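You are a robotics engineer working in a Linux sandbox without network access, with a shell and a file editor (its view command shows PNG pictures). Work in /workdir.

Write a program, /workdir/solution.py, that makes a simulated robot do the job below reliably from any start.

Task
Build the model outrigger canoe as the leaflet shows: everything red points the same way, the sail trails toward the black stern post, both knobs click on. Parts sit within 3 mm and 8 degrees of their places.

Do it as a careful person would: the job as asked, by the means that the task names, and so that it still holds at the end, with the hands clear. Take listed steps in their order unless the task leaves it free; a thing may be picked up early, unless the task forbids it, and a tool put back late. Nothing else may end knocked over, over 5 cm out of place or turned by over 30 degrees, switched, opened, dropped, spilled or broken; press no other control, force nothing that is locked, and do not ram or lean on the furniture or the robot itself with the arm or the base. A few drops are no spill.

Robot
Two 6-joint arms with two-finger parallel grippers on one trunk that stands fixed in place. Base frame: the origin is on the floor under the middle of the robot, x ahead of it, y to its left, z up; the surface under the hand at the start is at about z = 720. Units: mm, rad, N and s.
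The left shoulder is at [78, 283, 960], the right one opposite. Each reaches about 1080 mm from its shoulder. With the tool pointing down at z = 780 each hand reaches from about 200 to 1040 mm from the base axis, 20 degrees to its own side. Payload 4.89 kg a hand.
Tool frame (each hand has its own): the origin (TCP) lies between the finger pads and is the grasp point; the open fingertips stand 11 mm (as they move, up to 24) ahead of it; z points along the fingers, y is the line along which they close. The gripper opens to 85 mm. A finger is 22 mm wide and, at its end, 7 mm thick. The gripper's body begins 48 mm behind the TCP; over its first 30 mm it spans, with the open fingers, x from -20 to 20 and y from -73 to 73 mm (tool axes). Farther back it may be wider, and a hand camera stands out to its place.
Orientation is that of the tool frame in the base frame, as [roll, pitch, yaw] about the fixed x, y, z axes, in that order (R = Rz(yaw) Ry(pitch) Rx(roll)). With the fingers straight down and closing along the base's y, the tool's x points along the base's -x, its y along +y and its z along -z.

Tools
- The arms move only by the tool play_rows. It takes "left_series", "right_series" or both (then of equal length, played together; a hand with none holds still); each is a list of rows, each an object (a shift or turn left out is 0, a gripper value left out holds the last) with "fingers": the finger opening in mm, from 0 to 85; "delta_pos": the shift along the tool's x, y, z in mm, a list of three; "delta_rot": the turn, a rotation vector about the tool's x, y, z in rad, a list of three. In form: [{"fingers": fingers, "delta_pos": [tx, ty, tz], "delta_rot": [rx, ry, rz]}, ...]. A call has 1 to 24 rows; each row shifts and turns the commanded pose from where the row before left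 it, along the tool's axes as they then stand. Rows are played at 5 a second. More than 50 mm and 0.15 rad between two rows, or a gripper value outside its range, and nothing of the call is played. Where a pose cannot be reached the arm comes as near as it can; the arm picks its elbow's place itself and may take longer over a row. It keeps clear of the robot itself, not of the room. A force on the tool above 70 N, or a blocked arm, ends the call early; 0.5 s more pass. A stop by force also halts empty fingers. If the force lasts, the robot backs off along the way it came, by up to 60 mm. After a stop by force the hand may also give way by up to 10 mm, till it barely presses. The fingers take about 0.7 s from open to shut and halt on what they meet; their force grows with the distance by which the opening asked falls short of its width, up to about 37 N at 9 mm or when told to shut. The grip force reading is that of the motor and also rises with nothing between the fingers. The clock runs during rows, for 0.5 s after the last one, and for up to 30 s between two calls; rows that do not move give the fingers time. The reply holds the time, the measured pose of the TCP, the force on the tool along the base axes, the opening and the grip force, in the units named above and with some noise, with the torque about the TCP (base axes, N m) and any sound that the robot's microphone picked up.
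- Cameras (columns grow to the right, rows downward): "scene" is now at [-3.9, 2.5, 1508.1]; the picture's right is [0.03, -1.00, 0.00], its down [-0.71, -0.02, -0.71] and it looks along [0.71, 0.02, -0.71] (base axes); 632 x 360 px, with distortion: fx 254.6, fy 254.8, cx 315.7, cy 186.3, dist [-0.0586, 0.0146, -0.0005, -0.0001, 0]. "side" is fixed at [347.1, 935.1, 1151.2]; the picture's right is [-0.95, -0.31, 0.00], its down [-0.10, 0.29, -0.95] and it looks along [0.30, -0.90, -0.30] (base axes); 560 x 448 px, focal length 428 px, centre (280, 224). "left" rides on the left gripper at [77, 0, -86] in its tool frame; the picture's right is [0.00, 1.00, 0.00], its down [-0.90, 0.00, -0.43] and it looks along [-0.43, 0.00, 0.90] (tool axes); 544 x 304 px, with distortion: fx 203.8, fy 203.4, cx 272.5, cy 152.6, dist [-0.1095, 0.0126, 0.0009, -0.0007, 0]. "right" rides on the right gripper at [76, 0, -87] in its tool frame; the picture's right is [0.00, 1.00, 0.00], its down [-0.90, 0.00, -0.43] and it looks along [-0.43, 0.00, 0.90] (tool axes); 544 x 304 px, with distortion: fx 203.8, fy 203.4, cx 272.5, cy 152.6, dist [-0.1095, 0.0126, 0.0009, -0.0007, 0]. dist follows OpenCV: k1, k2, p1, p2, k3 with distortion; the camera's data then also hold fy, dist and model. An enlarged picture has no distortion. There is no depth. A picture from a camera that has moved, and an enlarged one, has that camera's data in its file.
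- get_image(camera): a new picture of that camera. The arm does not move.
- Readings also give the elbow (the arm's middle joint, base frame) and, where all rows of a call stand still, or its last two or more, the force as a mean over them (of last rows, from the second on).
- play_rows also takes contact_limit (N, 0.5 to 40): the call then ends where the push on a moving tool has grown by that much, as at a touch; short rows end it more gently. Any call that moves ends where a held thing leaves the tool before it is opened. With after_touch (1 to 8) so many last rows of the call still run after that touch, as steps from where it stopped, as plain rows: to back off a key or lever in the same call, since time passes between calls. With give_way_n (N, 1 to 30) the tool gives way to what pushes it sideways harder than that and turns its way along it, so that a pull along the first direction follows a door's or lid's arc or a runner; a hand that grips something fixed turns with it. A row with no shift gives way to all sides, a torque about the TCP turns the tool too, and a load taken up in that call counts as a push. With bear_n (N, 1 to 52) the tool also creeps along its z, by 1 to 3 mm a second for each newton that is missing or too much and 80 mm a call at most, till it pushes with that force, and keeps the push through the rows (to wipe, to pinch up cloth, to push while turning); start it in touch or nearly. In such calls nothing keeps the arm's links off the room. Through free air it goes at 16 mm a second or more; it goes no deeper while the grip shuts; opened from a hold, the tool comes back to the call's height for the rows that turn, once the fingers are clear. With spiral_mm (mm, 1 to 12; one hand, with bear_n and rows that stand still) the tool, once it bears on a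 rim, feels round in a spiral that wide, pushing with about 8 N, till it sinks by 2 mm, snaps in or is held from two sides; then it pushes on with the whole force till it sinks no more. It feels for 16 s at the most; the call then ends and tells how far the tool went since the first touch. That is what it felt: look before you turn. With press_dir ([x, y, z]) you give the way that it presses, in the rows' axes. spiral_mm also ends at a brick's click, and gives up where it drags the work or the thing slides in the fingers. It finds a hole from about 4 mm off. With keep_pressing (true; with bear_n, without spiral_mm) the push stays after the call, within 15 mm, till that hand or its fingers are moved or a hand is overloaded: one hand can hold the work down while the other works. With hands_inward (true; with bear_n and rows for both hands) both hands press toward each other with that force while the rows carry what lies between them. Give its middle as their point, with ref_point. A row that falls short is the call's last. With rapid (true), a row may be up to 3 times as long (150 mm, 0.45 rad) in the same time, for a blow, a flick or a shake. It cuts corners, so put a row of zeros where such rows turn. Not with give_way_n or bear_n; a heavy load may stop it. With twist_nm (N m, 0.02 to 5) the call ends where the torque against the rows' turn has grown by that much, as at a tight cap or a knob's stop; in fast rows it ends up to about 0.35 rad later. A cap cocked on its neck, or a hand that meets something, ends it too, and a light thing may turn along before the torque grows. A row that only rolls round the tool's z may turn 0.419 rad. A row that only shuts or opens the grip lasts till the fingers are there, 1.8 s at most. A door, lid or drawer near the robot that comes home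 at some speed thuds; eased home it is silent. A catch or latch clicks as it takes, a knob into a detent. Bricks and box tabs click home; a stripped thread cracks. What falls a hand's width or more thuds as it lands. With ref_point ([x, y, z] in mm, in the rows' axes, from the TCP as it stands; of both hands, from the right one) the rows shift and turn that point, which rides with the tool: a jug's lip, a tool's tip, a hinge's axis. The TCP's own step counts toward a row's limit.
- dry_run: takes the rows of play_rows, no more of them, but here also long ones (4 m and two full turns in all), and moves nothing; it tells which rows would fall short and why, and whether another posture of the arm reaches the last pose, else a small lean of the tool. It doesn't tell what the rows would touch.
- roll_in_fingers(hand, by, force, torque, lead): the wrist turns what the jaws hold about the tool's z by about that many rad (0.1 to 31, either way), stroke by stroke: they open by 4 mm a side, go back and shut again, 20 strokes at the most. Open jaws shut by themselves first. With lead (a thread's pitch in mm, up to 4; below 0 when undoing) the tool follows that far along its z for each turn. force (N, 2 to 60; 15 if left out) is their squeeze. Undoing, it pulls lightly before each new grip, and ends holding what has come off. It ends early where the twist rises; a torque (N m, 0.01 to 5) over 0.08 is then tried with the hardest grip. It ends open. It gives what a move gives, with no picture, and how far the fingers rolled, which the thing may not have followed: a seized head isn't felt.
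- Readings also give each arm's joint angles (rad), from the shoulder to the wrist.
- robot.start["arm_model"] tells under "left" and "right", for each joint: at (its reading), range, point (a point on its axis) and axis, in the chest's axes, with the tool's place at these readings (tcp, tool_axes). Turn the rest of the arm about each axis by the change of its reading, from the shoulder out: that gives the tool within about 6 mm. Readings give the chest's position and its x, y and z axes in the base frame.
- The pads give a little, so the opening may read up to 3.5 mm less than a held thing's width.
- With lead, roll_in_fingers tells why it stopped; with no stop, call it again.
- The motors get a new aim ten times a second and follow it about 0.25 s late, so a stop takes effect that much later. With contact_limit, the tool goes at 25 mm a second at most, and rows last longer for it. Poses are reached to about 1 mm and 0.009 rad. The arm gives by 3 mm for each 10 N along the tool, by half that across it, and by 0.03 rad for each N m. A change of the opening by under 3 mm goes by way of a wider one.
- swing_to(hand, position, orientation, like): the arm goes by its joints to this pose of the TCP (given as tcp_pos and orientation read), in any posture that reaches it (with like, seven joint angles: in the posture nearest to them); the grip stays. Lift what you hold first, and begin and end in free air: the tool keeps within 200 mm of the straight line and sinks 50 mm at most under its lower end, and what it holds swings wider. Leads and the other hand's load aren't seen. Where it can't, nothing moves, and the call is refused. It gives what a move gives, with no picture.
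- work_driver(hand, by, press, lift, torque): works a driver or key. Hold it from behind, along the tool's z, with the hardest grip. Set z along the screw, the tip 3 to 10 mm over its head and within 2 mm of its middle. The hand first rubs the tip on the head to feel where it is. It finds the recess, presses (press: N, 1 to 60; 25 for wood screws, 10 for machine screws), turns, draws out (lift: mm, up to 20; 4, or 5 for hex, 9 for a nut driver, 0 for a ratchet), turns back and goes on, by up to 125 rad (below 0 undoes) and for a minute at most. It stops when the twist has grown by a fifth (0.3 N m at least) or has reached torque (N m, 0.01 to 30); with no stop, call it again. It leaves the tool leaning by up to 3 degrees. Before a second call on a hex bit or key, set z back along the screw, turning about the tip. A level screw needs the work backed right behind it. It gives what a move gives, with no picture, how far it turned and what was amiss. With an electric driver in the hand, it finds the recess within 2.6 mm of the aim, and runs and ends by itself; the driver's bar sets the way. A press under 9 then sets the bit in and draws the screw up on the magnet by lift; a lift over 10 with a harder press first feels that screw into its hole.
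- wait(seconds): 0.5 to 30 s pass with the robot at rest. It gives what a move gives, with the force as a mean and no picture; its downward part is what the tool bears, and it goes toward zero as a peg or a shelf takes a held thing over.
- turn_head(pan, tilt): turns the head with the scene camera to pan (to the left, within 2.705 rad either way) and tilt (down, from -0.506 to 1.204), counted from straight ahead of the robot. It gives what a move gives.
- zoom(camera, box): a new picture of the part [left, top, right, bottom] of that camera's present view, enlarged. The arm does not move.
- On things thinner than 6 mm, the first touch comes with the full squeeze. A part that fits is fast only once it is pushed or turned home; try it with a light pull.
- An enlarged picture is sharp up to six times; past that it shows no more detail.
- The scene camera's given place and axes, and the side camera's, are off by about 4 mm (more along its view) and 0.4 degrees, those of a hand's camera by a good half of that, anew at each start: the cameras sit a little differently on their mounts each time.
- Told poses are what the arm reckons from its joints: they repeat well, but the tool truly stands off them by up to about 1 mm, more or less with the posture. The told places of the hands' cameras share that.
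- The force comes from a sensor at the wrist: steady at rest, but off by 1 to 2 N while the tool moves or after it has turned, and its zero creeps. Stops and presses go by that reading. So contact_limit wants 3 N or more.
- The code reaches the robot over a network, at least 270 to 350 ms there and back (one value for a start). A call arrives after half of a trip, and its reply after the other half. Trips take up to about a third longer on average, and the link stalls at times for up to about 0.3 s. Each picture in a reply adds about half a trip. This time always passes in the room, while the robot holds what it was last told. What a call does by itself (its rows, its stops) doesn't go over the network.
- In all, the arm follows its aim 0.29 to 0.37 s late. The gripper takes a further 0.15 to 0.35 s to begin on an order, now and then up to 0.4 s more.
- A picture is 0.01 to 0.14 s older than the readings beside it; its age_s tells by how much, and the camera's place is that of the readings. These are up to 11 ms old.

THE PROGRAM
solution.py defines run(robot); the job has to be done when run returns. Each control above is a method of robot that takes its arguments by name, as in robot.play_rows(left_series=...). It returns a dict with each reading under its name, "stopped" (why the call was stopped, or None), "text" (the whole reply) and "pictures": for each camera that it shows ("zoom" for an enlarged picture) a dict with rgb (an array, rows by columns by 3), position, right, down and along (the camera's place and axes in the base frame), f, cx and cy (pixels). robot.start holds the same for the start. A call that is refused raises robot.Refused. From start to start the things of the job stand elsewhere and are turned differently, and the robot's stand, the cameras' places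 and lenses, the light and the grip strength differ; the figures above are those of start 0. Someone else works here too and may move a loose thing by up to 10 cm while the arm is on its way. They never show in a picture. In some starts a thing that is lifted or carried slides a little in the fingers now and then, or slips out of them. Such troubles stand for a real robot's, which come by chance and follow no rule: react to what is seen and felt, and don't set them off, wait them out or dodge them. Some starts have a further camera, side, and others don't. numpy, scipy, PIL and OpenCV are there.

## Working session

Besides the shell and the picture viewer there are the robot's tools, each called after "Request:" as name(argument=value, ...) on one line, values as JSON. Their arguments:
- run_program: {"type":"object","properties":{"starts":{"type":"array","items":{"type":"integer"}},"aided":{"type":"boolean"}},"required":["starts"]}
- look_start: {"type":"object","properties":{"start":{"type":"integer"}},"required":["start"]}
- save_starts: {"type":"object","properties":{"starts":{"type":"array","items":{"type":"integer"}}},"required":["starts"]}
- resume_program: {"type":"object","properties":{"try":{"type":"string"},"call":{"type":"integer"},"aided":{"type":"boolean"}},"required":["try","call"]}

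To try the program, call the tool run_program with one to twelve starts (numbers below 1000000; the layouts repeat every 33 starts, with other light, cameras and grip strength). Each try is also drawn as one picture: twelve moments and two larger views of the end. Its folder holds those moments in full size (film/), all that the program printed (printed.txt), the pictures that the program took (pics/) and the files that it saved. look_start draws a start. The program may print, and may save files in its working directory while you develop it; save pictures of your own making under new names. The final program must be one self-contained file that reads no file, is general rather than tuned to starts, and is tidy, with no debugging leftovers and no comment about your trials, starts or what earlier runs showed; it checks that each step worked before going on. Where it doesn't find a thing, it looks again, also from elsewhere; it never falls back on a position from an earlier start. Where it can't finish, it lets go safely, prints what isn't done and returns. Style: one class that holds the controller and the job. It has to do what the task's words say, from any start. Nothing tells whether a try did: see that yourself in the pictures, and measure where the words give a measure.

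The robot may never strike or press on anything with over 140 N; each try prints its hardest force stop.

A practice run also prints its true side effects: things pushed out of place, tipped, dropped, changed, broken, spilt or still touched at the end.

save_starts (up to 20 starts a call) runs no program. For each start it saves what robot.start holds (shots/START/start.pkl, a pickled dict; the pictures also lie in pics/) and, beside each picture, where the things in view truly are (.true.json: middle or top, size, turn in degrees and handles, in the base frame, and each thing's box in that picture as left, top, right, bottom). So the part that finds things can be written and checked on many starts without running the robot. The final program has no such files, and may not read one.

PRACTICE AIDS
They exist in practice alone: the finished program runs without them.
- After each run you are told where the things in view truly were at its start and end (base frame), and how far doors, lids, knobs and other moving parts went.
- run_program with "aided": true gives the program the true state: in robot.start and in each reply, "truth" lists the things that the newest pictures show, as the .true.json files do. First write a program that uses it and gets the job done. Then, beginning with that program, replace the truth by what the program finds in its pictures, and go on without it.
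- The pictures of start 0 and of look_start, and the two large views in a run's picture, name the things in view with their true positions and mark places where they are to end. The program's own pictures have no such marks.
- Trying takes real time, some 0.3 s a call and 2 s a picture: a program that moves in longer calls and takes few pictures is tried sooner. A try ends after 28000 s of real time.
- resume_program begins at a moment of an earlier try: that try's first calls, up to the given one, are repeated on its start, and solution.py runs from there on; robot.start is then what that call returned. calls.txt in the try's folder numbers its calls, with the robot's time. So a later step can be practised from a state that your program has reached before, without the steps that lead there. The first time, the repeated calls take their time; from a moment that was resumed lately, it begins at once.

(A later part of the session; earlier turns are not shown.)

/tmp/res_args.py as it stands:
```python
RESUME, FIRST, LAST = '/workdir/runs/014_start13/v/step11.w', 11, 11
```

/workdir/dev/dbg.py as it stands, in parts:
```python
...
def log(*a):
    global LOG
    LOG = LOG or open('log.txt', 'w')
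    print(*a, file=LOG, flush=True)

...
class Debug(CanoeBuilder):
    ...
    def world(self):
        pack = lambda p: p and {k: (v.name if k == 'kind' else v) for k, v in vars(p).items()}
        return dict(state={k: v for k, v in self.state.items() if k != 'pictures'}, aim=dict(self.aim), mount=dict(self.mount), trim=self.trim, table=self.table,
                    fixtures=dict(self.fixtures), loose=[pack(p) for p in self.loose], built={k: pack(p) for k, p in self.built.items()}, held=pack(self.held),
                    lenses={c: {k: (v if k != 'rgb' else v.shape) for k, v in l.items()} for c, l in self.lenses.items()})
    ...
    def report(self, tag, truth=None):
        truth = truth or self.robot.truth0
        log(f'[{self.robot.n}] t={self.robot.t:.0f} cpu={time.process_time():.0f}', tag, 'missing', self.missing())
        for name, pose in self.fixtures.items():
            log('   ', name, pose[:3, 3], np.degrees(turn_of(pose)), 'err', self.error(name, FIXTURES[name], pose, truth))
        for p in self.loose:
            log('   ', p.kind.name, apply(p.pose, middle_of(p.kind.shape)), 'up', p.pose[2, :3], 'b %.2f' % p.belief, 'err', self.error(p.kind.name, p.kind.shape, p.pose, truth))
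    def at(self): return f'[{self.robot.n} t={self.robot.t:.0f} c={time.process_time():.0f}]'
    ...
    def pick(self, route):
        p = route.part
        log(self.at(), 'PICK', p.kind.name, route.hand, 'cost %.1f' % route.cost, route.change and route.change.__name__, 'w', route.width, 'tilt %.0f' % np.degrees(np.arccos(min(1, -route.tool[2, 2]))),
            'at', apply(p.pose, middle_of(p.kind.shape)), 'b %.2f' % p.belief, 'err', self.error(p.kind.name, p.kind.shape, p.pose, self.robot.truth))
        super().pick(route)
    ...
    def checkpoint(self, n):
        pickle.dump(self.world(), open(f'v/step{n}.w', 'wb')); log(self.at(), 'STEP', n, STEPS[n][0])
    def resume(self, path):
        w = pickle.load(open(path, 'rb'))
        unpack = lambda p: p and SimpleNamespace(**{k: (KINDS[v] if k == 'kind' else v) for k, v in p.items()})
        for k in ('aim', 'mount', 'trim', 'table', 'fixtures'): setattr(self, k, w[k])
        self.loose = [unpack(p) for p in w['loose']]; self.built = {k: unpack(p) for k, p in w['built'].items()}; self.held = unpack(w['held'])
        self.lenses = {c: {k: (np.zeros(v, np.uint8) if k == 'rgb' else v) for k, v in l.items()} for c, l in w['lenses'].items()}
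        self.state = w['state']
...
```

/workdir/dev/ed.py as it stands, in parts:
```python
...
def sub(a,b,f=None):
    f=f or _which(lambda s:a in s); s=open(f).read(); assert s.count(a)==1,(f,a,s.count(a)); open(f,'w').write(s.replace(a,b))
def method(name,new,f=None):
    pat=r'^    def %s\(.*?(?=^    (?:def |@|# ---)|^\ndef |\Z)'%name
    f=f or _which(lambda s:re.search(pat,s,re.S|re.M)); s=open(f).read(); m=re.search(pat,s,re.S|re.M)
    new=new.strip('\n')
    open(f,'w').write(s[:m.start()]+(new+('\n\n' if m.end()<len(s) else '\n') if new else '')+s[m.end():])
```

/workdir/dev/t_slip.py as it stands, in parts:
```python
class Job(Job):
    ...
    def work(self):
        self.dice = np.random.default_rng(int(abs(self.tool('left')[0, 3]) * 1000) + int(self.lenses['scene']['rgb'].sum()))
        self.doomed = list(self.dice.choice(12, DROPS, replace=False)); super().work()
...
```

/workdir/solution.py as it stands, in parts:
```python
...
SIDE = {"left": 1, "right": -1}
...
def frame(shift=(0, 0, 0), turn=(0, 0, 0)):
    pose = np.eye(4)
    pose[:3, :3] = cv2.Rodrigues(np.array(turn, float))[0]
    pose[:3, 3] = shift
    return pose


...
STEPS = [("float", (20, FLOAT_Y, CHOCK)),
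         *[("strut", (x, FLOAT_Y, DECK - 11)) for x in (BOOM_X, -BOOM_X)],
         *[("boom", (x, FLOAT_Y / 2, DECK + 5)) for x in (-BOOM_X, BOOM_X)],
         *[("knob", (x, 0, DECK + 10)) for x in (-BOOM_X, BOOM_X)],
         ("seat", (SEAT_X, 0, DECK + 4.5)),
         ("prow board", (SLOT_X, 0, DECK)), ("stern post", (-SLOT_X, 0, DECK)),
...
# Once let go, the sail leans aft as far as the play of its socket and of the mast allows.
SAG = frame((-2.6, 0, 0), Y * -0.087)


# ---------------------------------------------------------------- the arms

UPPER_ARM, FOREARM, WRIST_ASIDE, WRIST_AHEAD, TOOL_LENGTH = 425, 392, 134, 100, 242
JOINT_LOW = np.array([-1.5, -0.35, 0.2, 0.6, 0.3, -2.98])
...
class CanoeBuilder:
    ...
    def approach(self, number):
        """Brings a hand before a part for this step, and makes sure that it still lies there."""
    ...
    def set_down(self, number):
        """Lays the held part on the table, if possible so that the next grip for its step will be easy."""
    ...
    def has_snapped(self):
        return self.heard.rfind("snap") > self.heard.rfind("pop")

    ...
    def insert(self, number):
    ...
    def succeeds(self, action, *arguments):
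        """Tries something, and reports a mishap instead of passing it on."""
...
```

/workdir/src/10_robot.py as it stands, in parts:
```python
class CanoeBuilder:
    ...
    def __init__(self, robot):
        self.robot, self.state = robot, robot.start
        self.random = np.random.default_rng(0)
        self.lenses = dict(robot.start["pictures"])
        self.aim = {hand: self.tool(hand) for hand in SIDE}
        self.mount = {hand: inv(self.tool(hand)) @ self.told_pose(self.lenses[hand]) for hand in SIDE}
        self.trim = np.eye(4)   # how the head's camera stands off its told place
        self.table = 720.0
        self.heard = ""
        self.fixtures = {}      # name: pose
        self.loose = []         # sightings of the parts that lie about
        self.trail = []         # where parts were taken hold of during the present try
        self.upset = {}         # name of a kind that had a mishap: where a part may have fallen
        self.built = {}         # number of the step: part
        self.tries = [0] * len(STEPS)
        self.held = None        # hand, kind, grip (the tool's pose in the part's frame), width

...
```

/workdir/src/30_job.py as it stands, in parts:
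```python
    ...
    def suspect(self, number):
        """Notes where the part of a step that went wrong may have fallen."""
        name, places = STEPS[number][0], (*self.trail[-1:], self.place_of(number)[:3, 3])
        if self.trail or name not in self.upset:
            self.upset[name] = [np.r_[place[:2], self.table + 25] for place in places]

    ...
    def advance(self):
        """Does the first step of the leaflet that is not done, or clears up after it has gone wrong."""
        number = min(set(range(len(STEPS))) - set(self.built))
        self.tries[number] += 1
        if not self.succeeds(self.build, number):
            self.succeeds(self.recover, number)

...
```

```bash
cd /workdir && sed -n 260,600p src/30_job.py
```

```text
            held.grip = inv(found.pose) @ tool
        return found

    def release(self, next_hold=None):
        hand, width = self.held.hand, self.held.width
        self.set_fingers(hand, min(max(opening_for(width) - 2, self.opening(hand) + 5), 85))
        self.held = next_hold
        self.glide(hand, self.aim[hand] @ frame(-Z * BACK_OFF), 8)

    def lay_aside(self):
        """Lowers whatever is between the fingers to a free spot, however it hangs, and lets go."""
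        hand, tool = self.held.hand, self.tool(self.held.hand)
        corners = apply(self.held_pose(), corners_of(self.held.kind.shape))
        tool = frame(self.free_spots()[0] - (*corners[:, :2].mean(0), corners[:, 2].min())) @ tool
        self.travel(hand, frame(Z * 60) @ tool)
        self.feel(hand, frame(Z * -20) @ tool, 2, 4)
        self.release()

    def set_down(self, number):
        """Lays the held part on the table, if possible so that the next grip for its step will be easy."""
        held = self.held
        stage = self.best_stage(held.hand, held, number, held.grip[None], [held.width], 0)
        if not (np.isfinite(stage.cost) and self.is_firm(held)):
            return self.lay_aside()
        self.travel(held.hand, frame(Z * LIFT) @ stage.tool)
        self.holding()
        self.feel(held.hand, frame(Z * -1) @ stage.tool, 2, 4)
        self.loose.append(sighting(held.kind, stage.pose))
        self.release()

    def hand_over(self, number):
        """Passes the held part to the other hand, in a grip that can build it in."""
        held, taker = self.held, OTHER[self.held.hand]
        meeting = self.best_meeting(held.hand, held, number, held.grip[None], [held.width], 0)
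        if not np.isfinite(meeting.cost):
            raise RuntimeError(f"the {held.kind.name} cannot be handed over")
        self.travel(held.hand, meeting.tool)
        self.set_fingers(taker, opening_for(meeting.width))
        self.travel(taker, self.held_pose() @ meeting.grip @ frame(-Z * BACK_OFF))
        self.holding()
        corners = apply(self.held_pose(), corners_of(held.kind.shape))
        self.measure_grip([self.look(hand, corners, 1.4) for hand in (taker, held.hand)])
        hold = self.grasp(taker, held.kind, self.held_pose() @ meeting.grip, meeting.grip, meeting.width)
        self.release(hold)
        self.park(held.hand)

    def view_joint(self, hand, number, pose):
        """A view of a step's place and of its part, which is at this pose."""
        corners, place = corners_of(SHAPES[STEPS[number][0]]), self.place_of(number)
        near = self.tool(hand)[:3, 3]
        points = near + np.clip(np.r_[apply(pose, corners), apply(place, corners)] - near, -95, 95)
        return self.look(hand, np.r_[points, ring(place[:3, 3], 45)], 1.2)

    def fit_canoe(self, view, number):
        """Where this view shows the hull and what is built on it to be, leaving out one step's part."""
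        hull = self.fixtures["hull"]
        canoe = HULL + [solid(piece.colour, apply(inv(hull) @ part.pose, piece.points))
                        for step, part in self.built.items() if step != number for piece in part.kind.shape]
        part = (SHAPES[STEPS[number][0]], self.held_pose() if self.held else self.built[number].pose)
        stayed, moved = (self.fit([view], canoe, hull, (play, play, 0.5, 1e-4, 1e-4, 0.004 * play), [part],
                                  frame(self.place_of(number)[:3, 3])) for play in (1, 6))
        self.last = moved if moved.support > stayed.support + 0.08 else stayed
        return moved if moved.support > stayed.support + 0.08 else stayed

    def view_canoe(self, number):
        """The head's view of the canoe, with the camera's place corrected by where it shows the hull."""
        hull = self.fixtures["hull"]
        view = self.look("scene", apply(hull, [(-200, -130, 10), (200, -130, 10), (0, 0, 340)]), 1.0)
        view.pose = hull @ inv(self.fit_canoe(view, number).pose) @ view.pose
        return view

    def measure_place(self, view, number):
        """Where this view shows a step's place to be."""
        found = self.fit_canoe(view, number)
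        if found.support < 0.3:
            raise RuntimeError("the canoe is not where it was")
        self.move_fixture("hull", axes_frame((*found.pose[:2, 3], self.table), found.pose[:3, 1], Z))
        return found.pose @ frame(STEPS[number][1])

    def measure_joint(self, number):
        """Measures the held part and its place; gives the hand's view and the place.

        The sail's place leans with the mast, and the head's camera adds a view across the hand's.
        """
        views = [self.view_joint(self.held.hand, number, self.held_pose())]
        place = self.measure_place(views[0], number)
        if self.held.kind.name == "sail":
            hull, mast = place @ inv(frame(STEPS[number][1])), self.built[number - 1]
            views.append(self.view_canoe(number))
            foot = hull @ frame(STEPS[number - 1][1])
            leaning = self.fit(views, mast.kind.shape, foot, (0.2, 0.2, 0.1, 0.015, 0.015, 1e-3),
                               self.bodies(mast) + [(SHAPES["sail"], self.held_pose())], foot)
            self.trace_mast(leaning, foot)
            place = frame(apply(leaning.pose - foot, Z * MAST_LENGTH)) @ place
        self.measure_grip(views)
        return views[0], place

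    @staticmethod
    def is_home(view, pose, place):
        """Whether a part is at its place, allowing for how poorly a view tells distance."""
        miss, ray = (pose - place)[:3, 3], unit((place - view.pose)[:3, 3])
        return norm(np.cross(miss, ray)) < 1.9 and abs(miss @ ray) < 5 and norm(turn_of(inv(place) @ pose)) < 0.09

    @staticmethod
    def next_try(home, misses):
        """The sideways shift from home that is likeliest to go in, given where it did not."""
        offsets = np.array(list(product(np.arange(-4.5, 4.6, 0.3), np.arange(-3, 3.1, 0.3))))
        chance = np.exp(-norm(offsets / (0.8, 0.5), axis=1))
        shifts = offsets @ axes_frame((0, 0, 0), home[:3, 1], -Z)[:3, :2].T
        for miss in misses:
            chance[norm(shifts[:, :2] + (home - miss)[:2, 3], axis=1) < 1] *= 0.05
        return shifts[((cdist(shifts, shifts) < 0.85) @ chance).argmax()]

    def peck(self, number):
        """Lowers the held part, lifting and shifting it a little each time that it meets a rim.

        It is pushed only so hard that it does not slide in the fingers.
        """
        held, hand, kind, misses = self.held, self.held.hand, self.held.kind, []
        limit = float(np.clip(0.24 * self.state[hand + "_gripper_force"], 4, 10))
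        while len(misses) < 12:
            self.holding()
            grip = held.grip
            view, place = self.measure_joint(number)
            self.trace_peck(place)
            if norm((held.grip - grip)[:3, 3]) > 1.2:
                misses = [miss @ inv(grip) @ held.grip for miss in misses]
            if misses:
                if self.has_snapped() or self.is_seated(view, place, lenient=len(misses) > 2):
                    return
                self.lift_off(view, place)
            home = place @ held.grip
            home = frame(self.next_try(home, misses)) @ home
            above = frame(Z * (kind.depth + 3.5)) @ home
            if not self.is_clear(hand, above, held.width, None, 3):
                raise RuntimeError(f"the {kind.name} has turned too far in the fingers")
            self.glide(hand, above, 5)
            if norm((self.aim[hand] - above)[:2, 3]) > 0.3:
                self.glide(hand, above)
            if not self.feel(hand, frame(Z * -8) @ home, 0.6 + limit / 10, limit):
                self.glide(hand, frame(Z * (self.tool(hand) - home)[2, 3]) @ home)
            misses.append(self.tool(hand))
        raise RuntimeError(f"the {kind.name} does not go home")

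    def is_seated(self, view, place, lenient):
        """Whether the held part is so far home that it will slide the rest of the way by itself."""
        kind = self.held.kind
        spare = max(kind.depth - 12, 0) / 3
        proud = SNAP if kind.name == "knob" else kind.depth / 3.5 if lenient else spare
        return any(self.is_home(view, self.held_pose(), frame(Z * height) @ place)
                   for height in np.linspace(-spare, proud, 7))

    def lift_off(self, view, place):
        """Lifts the held part off a rim, whose height tells how far from the camera the part really is."""
        held, hand, kind, pose = self.held, self.held.hand, self.held.kind, self.held_pose()
        sunk, ray = kind.depth - (pose - place)[2, 3], unit((view.pose - pose)[:3, 3])
        if kind.name not in ("float", "boom", "seat") and -10 < sunk < 2 + 5 * ray[2]:
            held.grip = inv(frame(min(2 * ray[2], 0.9) * (sunk - 0.7) * ray) @ pose) @ self.tool(hand)
        if self.feel(hand, frame(Z * (4 + max(sunk, 0))) @ self.aim[hand], 3, 7):
            self.loose.append(sighting(kind, self.held_pose()))
            self.release()
            raise RuntimeError(f"the {kind.name} is jammed")

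    def has_snapped(self):
        return self.heard.rfind("snap") > self.heard.rfind("pop")

    def click_on(self, hand, number):
        """Presses on a knob with the lowest point of the shut fingers until it snaps."""
        tool, top = self.aim[hand], apply(self.place_of(number), Z * 17)
        tip = (-np.clip(30 * tool[2, 0], -8, 8), 0, fingertip(0))
        press = frame(top - apply(tool, tip)) @ tool
        self.set_fingers(hand, 0)
        for force in (18, 30):
            if not self.has_snapped():
                self.glide(hand, frame(Z * 7) @ press)
                self.feel(hand, frame(Z * -0.7 * force) @ press, 2, force)
        self.glide(hand, frame(Z * 10) @ press)
        self.glide(hand, tool)
        self.set_fingers(hand, 27)
        if not self.has_snapped():
            raise RuntimeError("the knob does not click on")

    def insert(self, number):
        held, hand, kind = self.held, self.held.hand, self.held.kind
        costs, tools = self.awkwardness(hand, held, [self.place_of(number)], held.grip[None], [held.width],
                                        kind.depth + HOVER)
        turn = inv(self.place_of(number)) @ tools[0, 0] @ inv(held.grip)
        if not np.isfinite(costs[0, 0]):
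            raise RuntimeError(f"the {kind.name} cannot be put in with this grip")
        self.travel(hand, frame(Z * (kind.depth + HOVER)) @ tools[0, 0])
        self.holding()
        self.feel(hand, frame(Z * (kind.depth + 10)) @ tools[0, 0], 5, 8)
        held.grip = grip = turn @ held.grip
        self.heard = ""
        self.peck(number)
        self.built[number] = sighting(kind, self.place_of(number) @ (SAG if kind.name == "sail" else np.eye(4)))
        self.release()
        if kind.name == "knob" and not self.has_snapped():
            self.click_on(hand, number)
        felt_home = norm((held.grip - grip)[:3, 3]) < 3
        self.verify(number, self.view_joint(hand, number, self.built[number].pose), 1 if felt_home else 2)

    def is_built(self, view, number):
        """Whether this view shows the step's part in its place."""
        part, place = self.built[number], self.measure_place(view, number)
        place = place @ inv(self.place_of(number)) @ part.pose
        found = self.check(view, part.kind.shape, place, (1, 1, 1, 0.02, 0.02, 0.03), self.bodies(part), place)
        self.trace_verify(view, number, found, place)
        return found.belief > 0.3 and found.seen > 0.5 and self.is_home(view, found.pose, place)

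    def verify(self, number, view, needed):
        """Checks that so many of up to three views show a part in its place; if not, it counts as loose again."""
        part, views = self.built[number], [view]
        corners = apply(part.pose, corners_of(part.kind.shape))
        while (needed := needed - self.is_built(views[-1], number)) and len(views) < 3:
            hand = self.peer(apply(part.pose, middle_of(part.kind.shape)), 130 + 0.7 * np.ptp(corners, axis=0).max(),
                             part, views)
            views.append(self.look(hand, np.r_[corners + 35, corners - 35], 1.0))
        if needed:
            del self.built[number]
            found = self.fit(views, part.kind.shape, part.pose, (4, 4, 6, 0.07, 0.07, 0.15), self.bodies(), part.pose)
            if found.support > 0.45:
                self.loose.append(sighting(part.kind, found.pose))
            raise RuntimeError(f"the {part.kind.name} is not in its place")

    def review(self):
        """Checks everything built so far, and takes off again what stands over a part that has gone astray."""
        for hand in SIDE:
            self.park(hand)
        view = self.view_canoe(min(self.built))
        for number in sorted(self.built):
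            if not self.succeeds(self.verify, number, view, 1):
                self.suspect(number)
        for number in sorted(self.built, reverse=True):
            if any(carrier not in self.built for carrier in CARRIERS.get(number, ())):
                part = self.built.pop(number)
                self.loose.append(part)
                route = min(self.routes(part, number), key=lambda route: route.cost, default=None)
                if route and self.line_up(route):
                    self.pick(route)
                    self.set_down(number)

    # ------------------------------------------------------------ the job

    def prepare(self):
        self.look_round()
        for hand in SIDE:
            self.calibrate(hand)
        self.park("left")
        self.measure_table("right")
        self.measure_hull()
        self.search(self.missing())

    def build(self, number):
        """Builds one part in. All is checked before the knobs lock it, and again at the end."""
        self.trail = []
        if self.held:
            self.lay_aside()
        while not self.held:
            if len(self.trail) > 4:
                raise RuntimeError(f"no grip on the {STEPS[number][0]} will do")
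            route = self.approach(number)
            self.pick(route)
            if route.change:
                route.change(number)
        self.insert(number)
        if len(self.built) == len(STEPS) or (STEPS[number][0], STEPS[number + 1][0]) == ("boom", "knob"):
            self.review()

    def suspect(self, number):
        """Notes where the part of a step that went wrong may have fallen."""
        name, places = STEPS[number][0], (*self.trail[-1:], self.place_of(number)[:3, 3])
        if self.trail or name not in self.upset:
            self.upset[name] = [np.r_[place[:2], self.table + 25] for place in places]

    def recover(self, number):
        """Frees the hands after a step went wrong, and looks where things have got to."""
        self.suspect(number)
        if self.held:
            self.succeeds(self.park, OTHER[self.held.hand])
            self.feel(self.held.hand, frame(Z * 40) @ self.aim[self.held.hand], 5, 9)
        for hand in SIDE:
            self.succeeds(self.park, hand)
        self.look_round()
        if self.held:
            self.succeeds(self.holding)
        if self.held:
            self.set_down([name for name, _ in STEPS].index(self.held.kind.name))
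        if self.built:
            self.review()

    def succeeds(self, action, *arguments):
        """Tries something, and reports a mishap instead of passing it on."""
        try:
            action(*arguments)
        except (RuntimeError, self.robot.Refused) as trouble:
            print(trouble)
            self.trace_trouble(trouble)
            return False
        return True

    def advance(self):
        """Does the first step of the leaflet that is not done, or clears up after it has gone wrong."""
        number = min(set(range(len(STEPS))) - set(self.built))
        self.tries[number] += 1
        if not self.succeeds(self.build, number):
            self.succeeds(self.recover, number)

    def let_go(self):
        """Lowers what is held straight down until it rests on something, and opens the fingers."""
        hand = self.held.hand
        self.feel(hand, frame(Z * (self.table - self.aim[hand][2, 3])) @ self.aim[hand], 3, 4)
        self.release()

    def work(self):
        ready = any(self.succeeds(self.prepare) for _ in range(3))
        while ready and len(self.built) < len(STEPS) and max(self.tries) < TRIES:
            self.advance()
        for action in (self.lay_aside, self.let_go):
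            if self.held:
                self.succeeds(action)
        for hand in 2 * list(SIDE):
            self.succeeds(self.park, hand)
        left = ", ".join(name for number, (name, _) in enumerate(STEPS) if number not in self.built)
        print(f"not built in: {left}" if left else "the canoe is built")


def run(robot):
    CanoeBuilder(robot).work()
```

```bash
cd /workdir && cat dev/dbg.py dev/t_job.py dev/t_slip.py dev/t_res.py dev/res.sh dev/lg.sh dev/ed.py dev/build.py dev/off.py
```

```text
# ================= debugging aids (development builds only)
import pickle, time, os, traceback
cv2.setNumThreads(1)
np.set_printoptions(suppress=True, precision=1, linewidth=200)
NAMES = {'outrigger float': 'float', 'boom knob': 'knob', 'canoe seat': 'seat', 'canoe hull': 'hull', 'parts block': 'block', 'plug rack': 'rack'}
LOG = None
def log(*a):
    global LOG
    LOG = LOG or open('log.txt', 'w')
    print(*a, file=LOG, flush=True)

class Proxy:
    def __init__(s, robot):
        s.r, s.start, s.Refused, s.n = robot, robot.start, robot.Refused, 0
        s.truth = robot.start.get('truth') or []; s.truth0 = s.truth; s.t = 0; s.pic = None
    def __getattr__(s, name):
        def call(**kw):
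            if s.t > 1300: raise KeyboardInterrupt
            r = getattr(s.r, name)(**kw); s.n += 1
            s.t = r.get('time_s', s.t)
            if r.get('pictures'):
                s.pic = list(r['pictures'].values())[0]
                s.truth = r.get('truth') or []
            if r.get('stopped') and 'as much as was asked' not in r['stopped']: log(f'  [{s.n}] stopped:', r['stopped'])
            for k in r:
                if 'sound' in k or 'heard' in k or 'went' in k or 'microphone' in k: log(f'  [{s.n}]', k, r[k])
            if 'reach' in r.get('text', ''): log(f'  [{s.n}] TEXT', r['text'][:300])
            with open('texts.txt', 'a') as f: print(f'--- {s.n} {name}', {k: v for k, v in kw.items() if 'series' not in k}, '\n' + r.get('text', ''), file=f)
            return r
        return call

class Debug(CanoeBuilder):
    def __init__(self, robot):
        super().__init__(Proxy(robot)); os.makedirs('v', exist_ok=True)
    def world(self):
        pack = lambda p: p and {k: (v.name if k == 'kind' else v) for k, v in vars(p).items()}
        return dict(state={k: v for k, v in self.state.items() if k != 'pictures'}, aim=dict(self.aim), mount=dict(self.mount), trim=self.trim, table=self.table,
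                    fixtures=dict(self.fixtures), loose=[pack(p) for p in self.loose], built={k: pack(p) for k, p in self.built.items()}, held=pack(self.held),
                    lenses={c: {k: (v if k != 'rgb' else v.shape) for k, v in l.items()} for c, l in self.lenses.items()})
    def look(self, camera, *a):
        view = super().look(camera, *a)
        view.n = self.robot.n
        pic = {k: v for k, v in self.robot.pic.items() if k != 'rgb'}
        pickle.dump(dict(camera=camera, pic=pic, pose=view.pose, world=self.world(), truth=self.robot.truth, truth0=self.robot.truth0,
                         stack=[f.name for f in traceback.extract_stack()[-6:-1]]), open(f'v/{view.n:03d}.pkl', 'wb'))
        return view
    def error(self, name, shape, pose, truth):
        c = apply(pose, middle_of(shape))
        d = [c - t['centre'] for t in truth if NAMES.get(t['name'], t['name']) == name]
        return min(d, key=norm) if d else None
    def report(self, tag, truth=None):
        truth = truth or self.robot.truth0
        log(f'[{self.robot.n}] t={self.robot.t:.0f} cpu={time.process_time():.0f}', tag, 'missing', self.missing())
        for name, pose in self.fixtures.items():
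            log('   ', name, pose[:3, 3], np.degrees(turn_of(pose)), 'err', self.error(name, FIXTURES[name], pose, truth))
        for p in self.loose:
            log('   ', p.kind.name, apply(p.pose, middle_of(p.kind.shape)), 'up', p.pose[2, :3], 'b %.2f' % p.belief, 'err', self.error(p.kind.name, p.kind.shape, p.pose, truth))
    def at(self): return f'[{self.robot.n} t={self.robot.t:.0f} c={time.process_time():.0f}]'
    def diff(self, a, b, ref=None):
        "b relative to a: shift and turn in the hull's axes (or ref's)"
        R = (self.fixtures['hull'] if ref is None else ref)[:3, :3]
        return ('%s %s°' % ((np.round(R.T @ (b[:3, 3] - a[:3, 3]), 1) + 0).tolist(), (np.round(np.degrees(R.T @ turn_of(b @ inv(a))), 1) + 0).tolist())).replace(', ', ',')
    def force(self, hand): return np.round(self.fixtures['hull'][:3, :3].T @ self.state[hand + '_contact_force'], 1).tolist()
    def pick(self, route):
        p = route.part
        log(self.at(), 'PICK', p.kind.name, route.hand, 'cost %.1f' % route.cost, route.change and route.change.__name__, 'w', route.width, 'tilt %.0f' % np.degrees(np.arccos(min(1, -route.tool[2, 2]))),
            'at', apply(p.pose, middle_of(p.kind.shape)), 'b %.2f' % p.belief, 'err', self.error(p.kind.name, p.kind.shape, p.pose, self.robot.truth))
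        super().pick(route)
    def grasp(self, hand, kind, tool, grip, width):
        h = super().grasp(hand, kind, tool, grip, width)
        log(self.at(), '  grasped', hand, 'w', self.opening(hand), 'miss', self.diff(tool, self.tool(hand)), 'F', self.force(hand))
        return h
    def measure_grip(self, view):
        a = self.held_pose(); f = super().measure_grip(view); k = self.held.kind
        log(self.at(), ' hand', self.diff(a, self.held_pose(), self.tool(self.held.hand)), 's%.2f' % f.support, 'w', self.opening(self.held.hand), 'err0', self.error(k.name, k.shape, a, self.robot.truth), 'err', self.error(k.name, k.shape, self.held_pose(), self.robot.truth), self.tt(k.name, a), self.note)
        self.note = ''
        return f
    def tt(self, name, pose):
        T = [t for t in self.robot.truth if NAMES.get(t['name'], t['name']) == name]
        t = min(T, key=lambda t: norm(pose[:3, 3] - t['centre']), default=None)
        return t and 'yaw %d tilt %d' % (t['yaw'], t['tilt'])
    note = ''
    def measure_place(self, view, number):
        a = self.place_of(number); p = super().measure_place(view, number)
        self.note = '| hull %s s%.2f' % (self.diff(a, p).split(' ')[0], self.last.support)
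        return p
    def trace_peck(self, place): log('      off', self.diff(place, self.held_pose()), 'F', self.force(self.held.hand))
    def trace_verify(self, view, number, f, place):
        p = self.built[number]
        log(self.at(), '  VERIFY', self.is_home(view, f.pose, place), self.diff(place, f.pose), 'b %.2f seen %.2f' % (f.belief, f.seen), 'goal-truth', self.error(p.kind.name, p.kind.shape, p.pose, self.robot.truth), self.tt(p.kind.name, p.pose), self.note)
    def trace_trouble(self, t): log(self.at(), 'TROUBLE', t, [f.name for f in traceback.extract_tb(t.__traceback__)][1:])
    def inspect(self, point, *a):
        super().inspect(point, *a); log(self.at(), 'inspected', np.round(point), 'missing', self.missing())
    def checkpoint(self, n):
        pickle.dump(self.world(), open(f'v/step{n}.w', 'wb')); log(self.at(), 'STEP', n, STEPS[n][0])
    def resume(self, path):
        w = pickle.load(open(path, 'rb'))
        unpack = lambda p: p and SimpleNamespace(**{k: (KINDS[v] if k == 'kind' else v) for k, v in p.items()})
        for k in ('aim', 'mount', 'trim', 'table', 'fixtures'): setattr(self, k, w[k])
        self.loose = [unpack(p) for p in w['loose']]; self.built = {k: unpack(p) for k, p in w['built'].items()}; self.held = unpack(w['held'])
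        self.lenses = {c: {k: (np.zeros(v, np.uint8) if k == 'rgb' else v) for k, v in l.items()} for c, l in w['lenses'].items()}
        self.state = w['state']
    def trace_fixture(self, name, fits): log('    fixture', name, ['%.2f' % f.support for f in fits])
    def trace_mast(self, f, foot): log('      mast', self.diff(foot @ frame(Z * 105), f.pose @ frame(Z * 105)), 's%.2f' % f.support, 'err', self.error('mast', SHAPES['mast'], f.pose, self.robot.truth), 'across s%.2f' % self.last.support)
    def trace_recognise(self, kind, results): self.results = sorted(results, key=lambda r: -r[0])
    def examine(self, kind, place, part=None):
        self.seen_truth = []; super().examine(kind, place, part); m, P = self.results[0]
        self.robot.truth = self.seen_truth
        log(self.at(), 'EXAMINED', kind.name, 'close' if part else 'wide', np.round(place), 'merits', ['%.2f' % r[0] for r in self.results[:1] + self.results[-1:]], 'at', apply(P, middle_of(kind.shape)), 'up', P[2, :3], 'flat' if self.settle(kind, P) is not P else '',
            'err', self.error(kind.name, kind.shape, P, self.seen_truth), self.tt(kind.name, P))
    seen_truth = []
    def make_view(self, *a):
        self.seen_truth = self.seen_truth[-200:] + list(self.robot.truth); return super().make_view(*a)
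TRIES = 4
class Job(Debug):
    def prepare(self):
        super().prepare(); self.report('prepared'); log('table', self.table)
    def complete(self, n):
        self.checkpoint(n); return super().complete(n)
    def look_round(self):
        super().look_round()
        if self.built: self.report('looked round', self.robot.truth)
    def click_on(self, *a):
        log(self.at(), 'CLICK_ON'); super().click_on(*a)
    def lay_aside(self):
        log(self.at(), 'LAY_ASIDE'); super().lay_aside()
def run(robot):
    try: Job(robot).work()
    except KeyboardInterrupt: print('TIME CAP')
    except Exception:
        log(traceback.format_exc()); print('CRASHED')
class Job(Job):
    "lets some parts fall early on their way, as real slips do"
    armed = False
    def play(self, hand, rows, **options):
        if self.armed and self.held and hand == self.held.hand and any(f.name == 'travel' for f in traceback.extract_stack()):
            self.armed = False
            k = min(int(self.dice.uniform(0.1, 0.45) * len(rows)), max(len(rows) - 5, 0))
            rows = rows + [{} for _ in range(k + 9 - len(rows))]
            rows[k]['fingers'] = min(self.held.width + 12, 85); rows[k + 4]['fingers'] = max(self.held.width - SQUEEZE, 0)
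            log(self.at(), 'DROPPING', self.held.kind.name, 'row', k, 'of', len(rows))
        return super().play(hand, rows, **options)
    def pick(self, route):
        super().pick(route)
        if self.step in self.doomed: self.doomed.remove(self.step); self.armed = True
    def complete(self, n):
        self.step = n; return super().complete(n)
    def work(self):
        self.dice = np.random.default_rng(int(abs(self.tool('left')[0, 3]) * 1000) + int(self.lenses['scene']['rgb'].sum()))
        self.doomed = list(self.dice.choice(12, DROPS, replace=False)); super().work()
DROPS = 2
def run(robot):
    b = Job(robot); b.resume(RESUME)
    try:
        for n in range(FIRST, LAST + 1):
            if not b.complete(n): break
        for hand in SIDE: b.succeeds(b.park, hand)
    except KeyboardInterrupt: print('TIME CAP')
    except Exception:
        log(traceback.format_exc()); print('CRASHED')
#!/bin/bash
# res.sh RUN FIRST [LAST]: builds a program that goes on from that step; prints the call to resume at
echo "RESUME, FIRST, LAST = '/workdir/runs/$1/v/step$2.w', $2, ${3:-11}" > /tmp/res_args.py
cd /workdir; python3 dev/build.py dev/dbg.py dev/t_job.py /tmp/res_args.py dev/t_res.py $4; grep "STEP $2 " runs/$1/log.txt
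#!/bin/bash
# lg.sh RUN STEP [maxlines]
awk -v s="STEP $2 " 'index($0,s){p=1} /Traceback/{exit} p' /workdir/runs/$1/log.txt | sed -e 's/ c=[0-9]*//' -e 's/  */ /g' -e 's/\[ /[/g' | head -${3:-30} | cut -c1-200
import re,glob
def _which(test):
    fs=[f for f in sorted(glob.glob('/workdir/src/*.py')) if test(open(f).read())]; assert len(fs)==1,fs; return fs[0]
def sub(a,b,f=None):
    f=f or _which(lambda s:a in s); s=open(f).read(); assert s.count(a)==1,(f,a,s.count(a)); open(f,'w').write(s.replace(a,b))
def method(name,new,f=None):
    pat=r'^    def %s\(.*?(?=^    (?:def |@|# ---)|^\ndef |\Z)'%name
    f=f or _which(lambda s:re.search(pat,s,re.S|re.M)); s=open(f).read(); m=re.search(pat,s,re.S|re.M)
    new=new.strip('\n')
    open(f,'w').write(s[:m.start()]+(new+('\n\n' if m.end()<len(s) else '\n') if new else '')+s[m.end():])
"python3 dev/build.py [extra.py ...]  -> solution.py (no argument: the clean program)"
import glob,sys
src=''.join(open(f).read() for f in sorted(glob.glob('/workdir/src/*.py')))
for f in sys.argv[1:]: src+='\n\n'+open(f).read()
compile(src,'solution.py','exec')
open('/workdir/solution.py','w').write(src)
print(len(src.splitlines()),'lines')
"offline helpers: load the fragments as class Builder"
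import glob,pickle,sys,time,os
sys.path.insert(0,'/workdir/dev')
from mont import mont
_src=''.join(open(f).read() for f in sorted(glob.glob('/workdir/src/*.py')))
if 'class CanoeBuilder' not in _src: _src=open('/workdir/src/00_head.py').read()+'class CanoeBuilder:\n'+''.join(open(f).read() for f in sorted(glob.glob('/workdir/src/2*.py')))
open('/tmp/_all.py','w').write(_src); exec(compile(_src,'/tmp/_all.py','exec'))
np.set_printoptions(suppress=True,precision=2,linewidth=200)
def bare():
    b=CanoeBuilder.__new__(CanoeBuilder); b.random=np.random.default_rng(0); return b
def told(p): return axes_frame(p['position'],np.array(p['down']),np.array(p['along']))
NAMES={'outrigger float':'float','boom knob':'knob','canoe seat':'seat'}
def true_pose(t):
    n=NAMES.get(t['name'],t['name']); sh={'canoe hull':HULL,'parts block':BLOCK,'leaflet':LEAFLET,'plug rack':RACK}.get(n) or SHAPES.get(n)
    if sh is None: return n,None,[]
    R=frame(t['centre'],Z*np.radians(t['yaw'])); m=frame(-middle_of(sh))
    if t['tilt']>60: return n,sh,[R@frame(turn=a*np.pi/2)@m for a in (X,-X,Y)]
    return n,sh,[R@frame(turn=Y*np.radians(t['tilt'])*(-1 if n=='sail' else 1))@m]
def draw(b,view,items,scale=2,crop=True,size=None,text=None):
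    im=cv2.resize((view.level[:,:,::-1]**.8*255).astype(np.uint8),None,fx=scale,fy=scale,interpolation=cv2.INTER_CUBIC); A=[]
    for k,(sh,T) in enumerate(items):
        px=b.outline(view,sh,T,items[:k]+items[k+1:])[1]; px=np.rint((px+.5)*scale-.5).astype(int); A.append(px)
        im[px[:,1],px[:,0]]=(0,255,0) if k==0 else (255,128,0)
    if crop and len(A[0]):
        lo=np.maximum(A[0].min(0)-25,0); hi=A[0].max(0)+25; im=im[lo[1]:hi[1],lo[0]:hi[0]].copy()
    if size:
        k=min(size[0]/im.shape[1],size[1]/im.shape[0])
        if abs(k-1)>.15 and scale==2: return draw(b,view,items,min(2*k,6)*1.001,crop,size,text)
        im=im[:size[1],:size[0]].copy()
    if text: cv2.putText(im,text,(2,12),0,.42,(0,0,0),3); cv2.putText(im,text,(2,12),0,.42,(0,255,255),1)
    return im

def unpack(p):
    if p is None: return None
    return SimpleNamespace(**{k:(KINDS[v] if k=='kind' else v) for k,v in p.items()})
def restore(w):
    b=bare()
    for k in ('state','aim','mount','trim','table','fixtures'): setattr(b,k,w[k])
    b.loose=[unpack(p) for p in w['loose']]; b.built={k:unpack(p) for k,p in w['built'].items()}; b.held=unpack(w['held'])
    b.lenses={c:{k:(np.zeros(v,np.uint8) if k=='rgb' else v) for k,v in l.items()} for c,l in w['lenses'].items()}
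    for k,v in w.get('extra',{}).items(): setattr(b,k,v)
    return b
def load(run,n):
    "-> builder (as before that view was used), view, record"
    run=run if '/' in run else glob.glob(f'/workdir/runs/{run}')[0]
    d=pickle.load(open(f'{run}/v/{n:03d}.pkl','rb')); b=restore(d['world'])
    L=sorted(int(os.path.basename(f)[:-4]) for f in glob.glob(run+'/v/*.pkl'))
    pic=dict(d['pic'],rgb=cv2.imread(sorted(glob.glob(run+'/pics/*_zoom.png'),key=lambda f:int(os.path.basename(f).split('_')[0]))[-len(L):][L.index(n)])[:,:,::-1].copy())
    v=b.make_view(pic,d['pose'],[])
    for hand in SIDE:
        if hand==d['camera'] or (b.held and b.held.hand==hand): v.blinds.append((finger_shape(b.opening(hand)),b.tool(hand)))
    return b,v,d
def views(run):
    run=glob.glob(f'/workdir/runs/{run}')[0]
    return [int(os.path.basename(f)[:-4]) for f in sorted(glob.glob(run+'/v/*.pkl'))]
def show(b,v,scale=1.5,text=None):
    im=cv2.resize((v.level[:,:,::-1]**.8*255).astype(np.uint8),None,fx=scale,fy=scale,interpolation=cv2.INTER_CUBIC)
    for p in [*b.loose,*b.built.values()]:
        px=b.outline(v,p.kind.shape,p.pose,[])[1]; px=np.rint((px+.5)*scale-.5).astype(int)
        if len(px):
            im[px[:,1],px[:,0]]=(0,255,0)
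            if p in [q for q in b.loose if q is p]:
                for c,t in (((0,0,0),3),((0,255,255),1)): cv2.putText(im,'%s %.2f'%(p.kind.name[:5],p.belief),tuple(int(a) for a in px.min(0)-(5,3)),0,.36,c,t)
    for n,T in b.fixtures.items():
        px=b.outline(v,FIXTURES[n],T,[])[1]; px=np.rint((px+.5)*scale-.5).astype(int); im[px[:,1],px[:,0]]=(255,128,0)
    if text:
        for c,t in (((0,0,0),3),((255,255,255),1)): cv2.putText(im,text,(2,12),0,.42,c,t)
    return im
_load=load
def load(run,n):
    "old runs: rebuild the rigid camera mount"
    b,v,d=_load(run,n)
    if isinstance(b.trim,dict):
        for m in views(run)[7:9]:
            if m<n:
                c,w,e=_load(run,m); h=e['camera']; b.mount=dict(b.mount); b.mount[h]=inv(c.tool(h))@c.told_pose(e['pic'])@b.trim[h]
        if d['camera'] in SIDE: v.pose=b.tool(d['camera'])@b.mount[d['camera']]
        b.trim=b.trim['scene']
        for k,p in b.built.items(): p.pose=b.place_of(k)
    return b,v,d
def dd(a,b_,R=None):
    R=(a if R is None else R)[:3,:3]
    return '%s %s°'%(np.round(R.T@(b_[:3,3]-a[:3,3]),1).tolist(),np.round(np.degrees(R.T@turn_of(b_@inv(a))),1).tolist())
def at_truth(kind,pose,d):
    c=apply(pose,middle_of(kind.shape))
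    e=min([np.array(t['centre'])-c for t in d['truth'] if NAMES.get(t['name'],t['name'])==kind.name],key=norm)
    return frame(e)@pose
def rectify(b,v,P,xs,zs,y=0,k=6,gain=1,gamma=.5,shape=None,step=10):
    "picture laid on the plane y of pose P; x right, z up"
    gx,gz=np.meshgrid(np.arange(xs[0]*k,xs[1]*k)/k,np.arange(zs[1]*k,zs[0]*k,-1)/k)
    px=b.project(v,apply(P,np.stack([gx,0*gx+y,gz],2))).astype(np.float32)
    im=(np.clip(cv2.remap(v.level,px,None,cv2.INTER_CUBIC)*gain,0,1)[:,:,::-1]**gamma*255).astype(np.uint8).copy()
    for x in range(int(np.ceil(xs[0]/step))*step,xs[1],step):
        im[::4,(x-xs[0])*k]=(0,255,255); cv2.putText(im,str(x),((x-xs[0])*k+1,10),0,.33,(0,255,255),1)
    for z in range(int(np.floor(zs[0]/step))*step+step,zs[1],step):
        im[(zs[1]-z)*k,::4]=(0,255,255); cv2.putText(im,str(z),(0,(zs[1]-z)*k-1),0,.33,(0,255,255),1)
    if shape:
        q=b.outline(v,shape,P,[])[1]; eye=apply(inv(P),v.pose[:3,3]); r=b.rays(v,q)@P[:3,:3]; p=eye+r*((y-eye[1])/r[:,1:2])
        for a in p: cv2.circle(im,(int((a[0]-xs[0])*k),int((zs[1]-a[2])*k)),0,(0,0,255))
    return im
```

```bash
cd /workdir && cat > /tmp/e.py <<'EOF'
exec(open('/workdir/dev/ed.py').read())
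method('build', '''
    def build(self, number):
        """Fetches the part of a step, changes the grip on it if need be, and builds it in."""
        self.trail = []
        if self.held:
            self.lay_aside()
        while not self.held:
            if len(self.trail) > 4:
                raise RuntimeError(f"no grip on the {STEPS[number][0]} will do")
            route = self.approach(number)
            self.pick(route)
            if route.change:
                route.change(number)
        self.insert(number)
''')
sub('''        self.suspect(number)
        if self.held:
            self.succeeds(self.park''','''        self.suspect(number)
        if number in self.built and STEPS[number][0] == "knob" and not self.has_snapped():
            self.loose.append(self.built.pop(number))
        if self.held:
            self.succeeds(self.park''')
method('advance', '''
    def next_step(self):
        return min(set(range(len(STEPS))) - set(self.built), default=None)

    def attempt(self, number):
        """Does a step, or clears up after it. All is checked before the knobs lock it, and at the end."""
        if not self.succeeds(self.build, number):
            self.succeeds(self.recover, number)
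        elif self.next_step() in (step_of("knob"), None):
            self.succeeds(self.review)
''')
sub('''        while ready and len(self.built) < len(STEPS) and max(self.tries) < TRIES:
            self.advance()
''','''        tried = []
        while ready and (number := self.next_step()) is not None and tried.count(number) < TRIES:
            tried.append(number)
            self.attempt(number)
''')
sub("        self.tries = [0] * len(STEPS)\n","")
sub("self.set_down([name for name, _ in STEPS].index(self.held.kind.name))","self.set_down(step_of(self.held.kind.name))")
sub('''SAG = frame((-2.6, 0, 0), Y * -0.087)
''','''SAG = frame((-2.6, 0, 0), Y * -0.087)


def step_of(name):
    return [kind for kind, _ in STEPS].index(name)
''')
sub("found.belief > 0.3 and found.seen > 0.5 and self.is_home","found.belief > 0.3 and found.seen > 0.35 and self.is_home")
EOF
python3 /tmp/e.py
cat > dev/t_job.py <<'EOF'
TRIES = 5
class Job(Debug):
    def prepare(self):
        super().prepare(); self.report('prepared'); log('table', self.table)
    def attempt(self, n):
        self.checkpoint(n); return super().attempt(n)
    def look_round(self):
        super().look_round()
        if self.built or self.upset: self.report('looked round', self.robot.truth)
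    def click_on(self, *a):
        log(self.at(), 'CLICK_ON'); super().click_on(*a)
    def lay_aside(self):
        log(self.at(), 'LAY_ASIDE'); super().lay_aside()
    def review(self):
        log(self.at(), 'REVIEW'); super().review(); log(self.at(), 'REVIEWED', sorted(self.built))
def run(robot):
    try: Job(robot).work()
    except KeyboardInterrupt: print('TIME CAP')
    except Exception:
        log(traceback.format_exc()); print('CRASHED')
EOF
sed -i 's/def complete(self, n):/def attempt(self, n):/; s/super().complete(n)/super().attempt(n)/' dev/t_slip.py
cat > dev/t_res.py <<'EOF'
def run(robot):
    b = Job(robot); b.resume(RESUME); tried = []
    try:
        while (n := b.next_step()) is not None and n <= LAST and tried.count(n) < TRIES:
            tried.append(n); b.attempt(n)
        for hand in SIDE: b.succeeds(b.park, hand)
    except KeyboardInterrupt: print('TIME CAP')
    except Exception:
        log(traceback.format_exc()); print('CRASHED')
EOF
python3 - <<'EOF'
s=open('/workdir/dev/dbg.py').read()
s=s.replace("pickle.dump(self.world(), open(f'v/step{n}.w', 'wb')); log(self.at(), 'STEP', n, STEPS[n][0])",
"pickle.dump(self.world(), open(f'v/at{self.robot.n}.w', 'wb')); log(self.at(), 'STEP', n, STEPS[n][0])")
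s=s.replace("trim=self.trim, table=self.table,","trim=self.trim, table=self.table, extra=dict(upset=dict(self.upset), trail=list(self.trail), heard=self.heard),")
s=s.replace("        self.state = w['state']","        self.state = w['state']; vars(self).update(w.get('extra', {}))")
s=s.replace("s.t > 1300","s.t > 1700")
open('/workdir/dev/dbg.py','w').write(s)
EOF
cat > dev/res.sh <<'EOF'
#!/bin/bash
# res.sh RUN CALL [LAST] [extra.py]: builds a program that goes on from the STEP checkpoint at that call
echo "RESUME, LAST = '/workdir/runs/$1/v/at$2.w', ${3:-11}" > /tmp/res_args.py
cd /workdir; python3 dev/build.py dev/dbg.py dev/t_job.py /tmp/res_args.py dev/t_res.py $4; grep "^\[$2 .*STEP" runs/$1/log.txt
EOF
python3 dev/build.py dev/dbg.py dev/t_job.py; python3 -m pyflakes solution.py 2>&1 | head; ls runs | tail -15; df -h /workdir | tail -1
```

```text
2081 lines
python3.13: No module named pyflakes
015_start72
015_start75
015_start76
016_start13
016_start17
016_start18
016_start19
016_start33
016_start34
016_start36
016_start38
016_start39
016_start4
016_start40
016_start42
/dev/vda        252G  3.6G   78G   5% /
```

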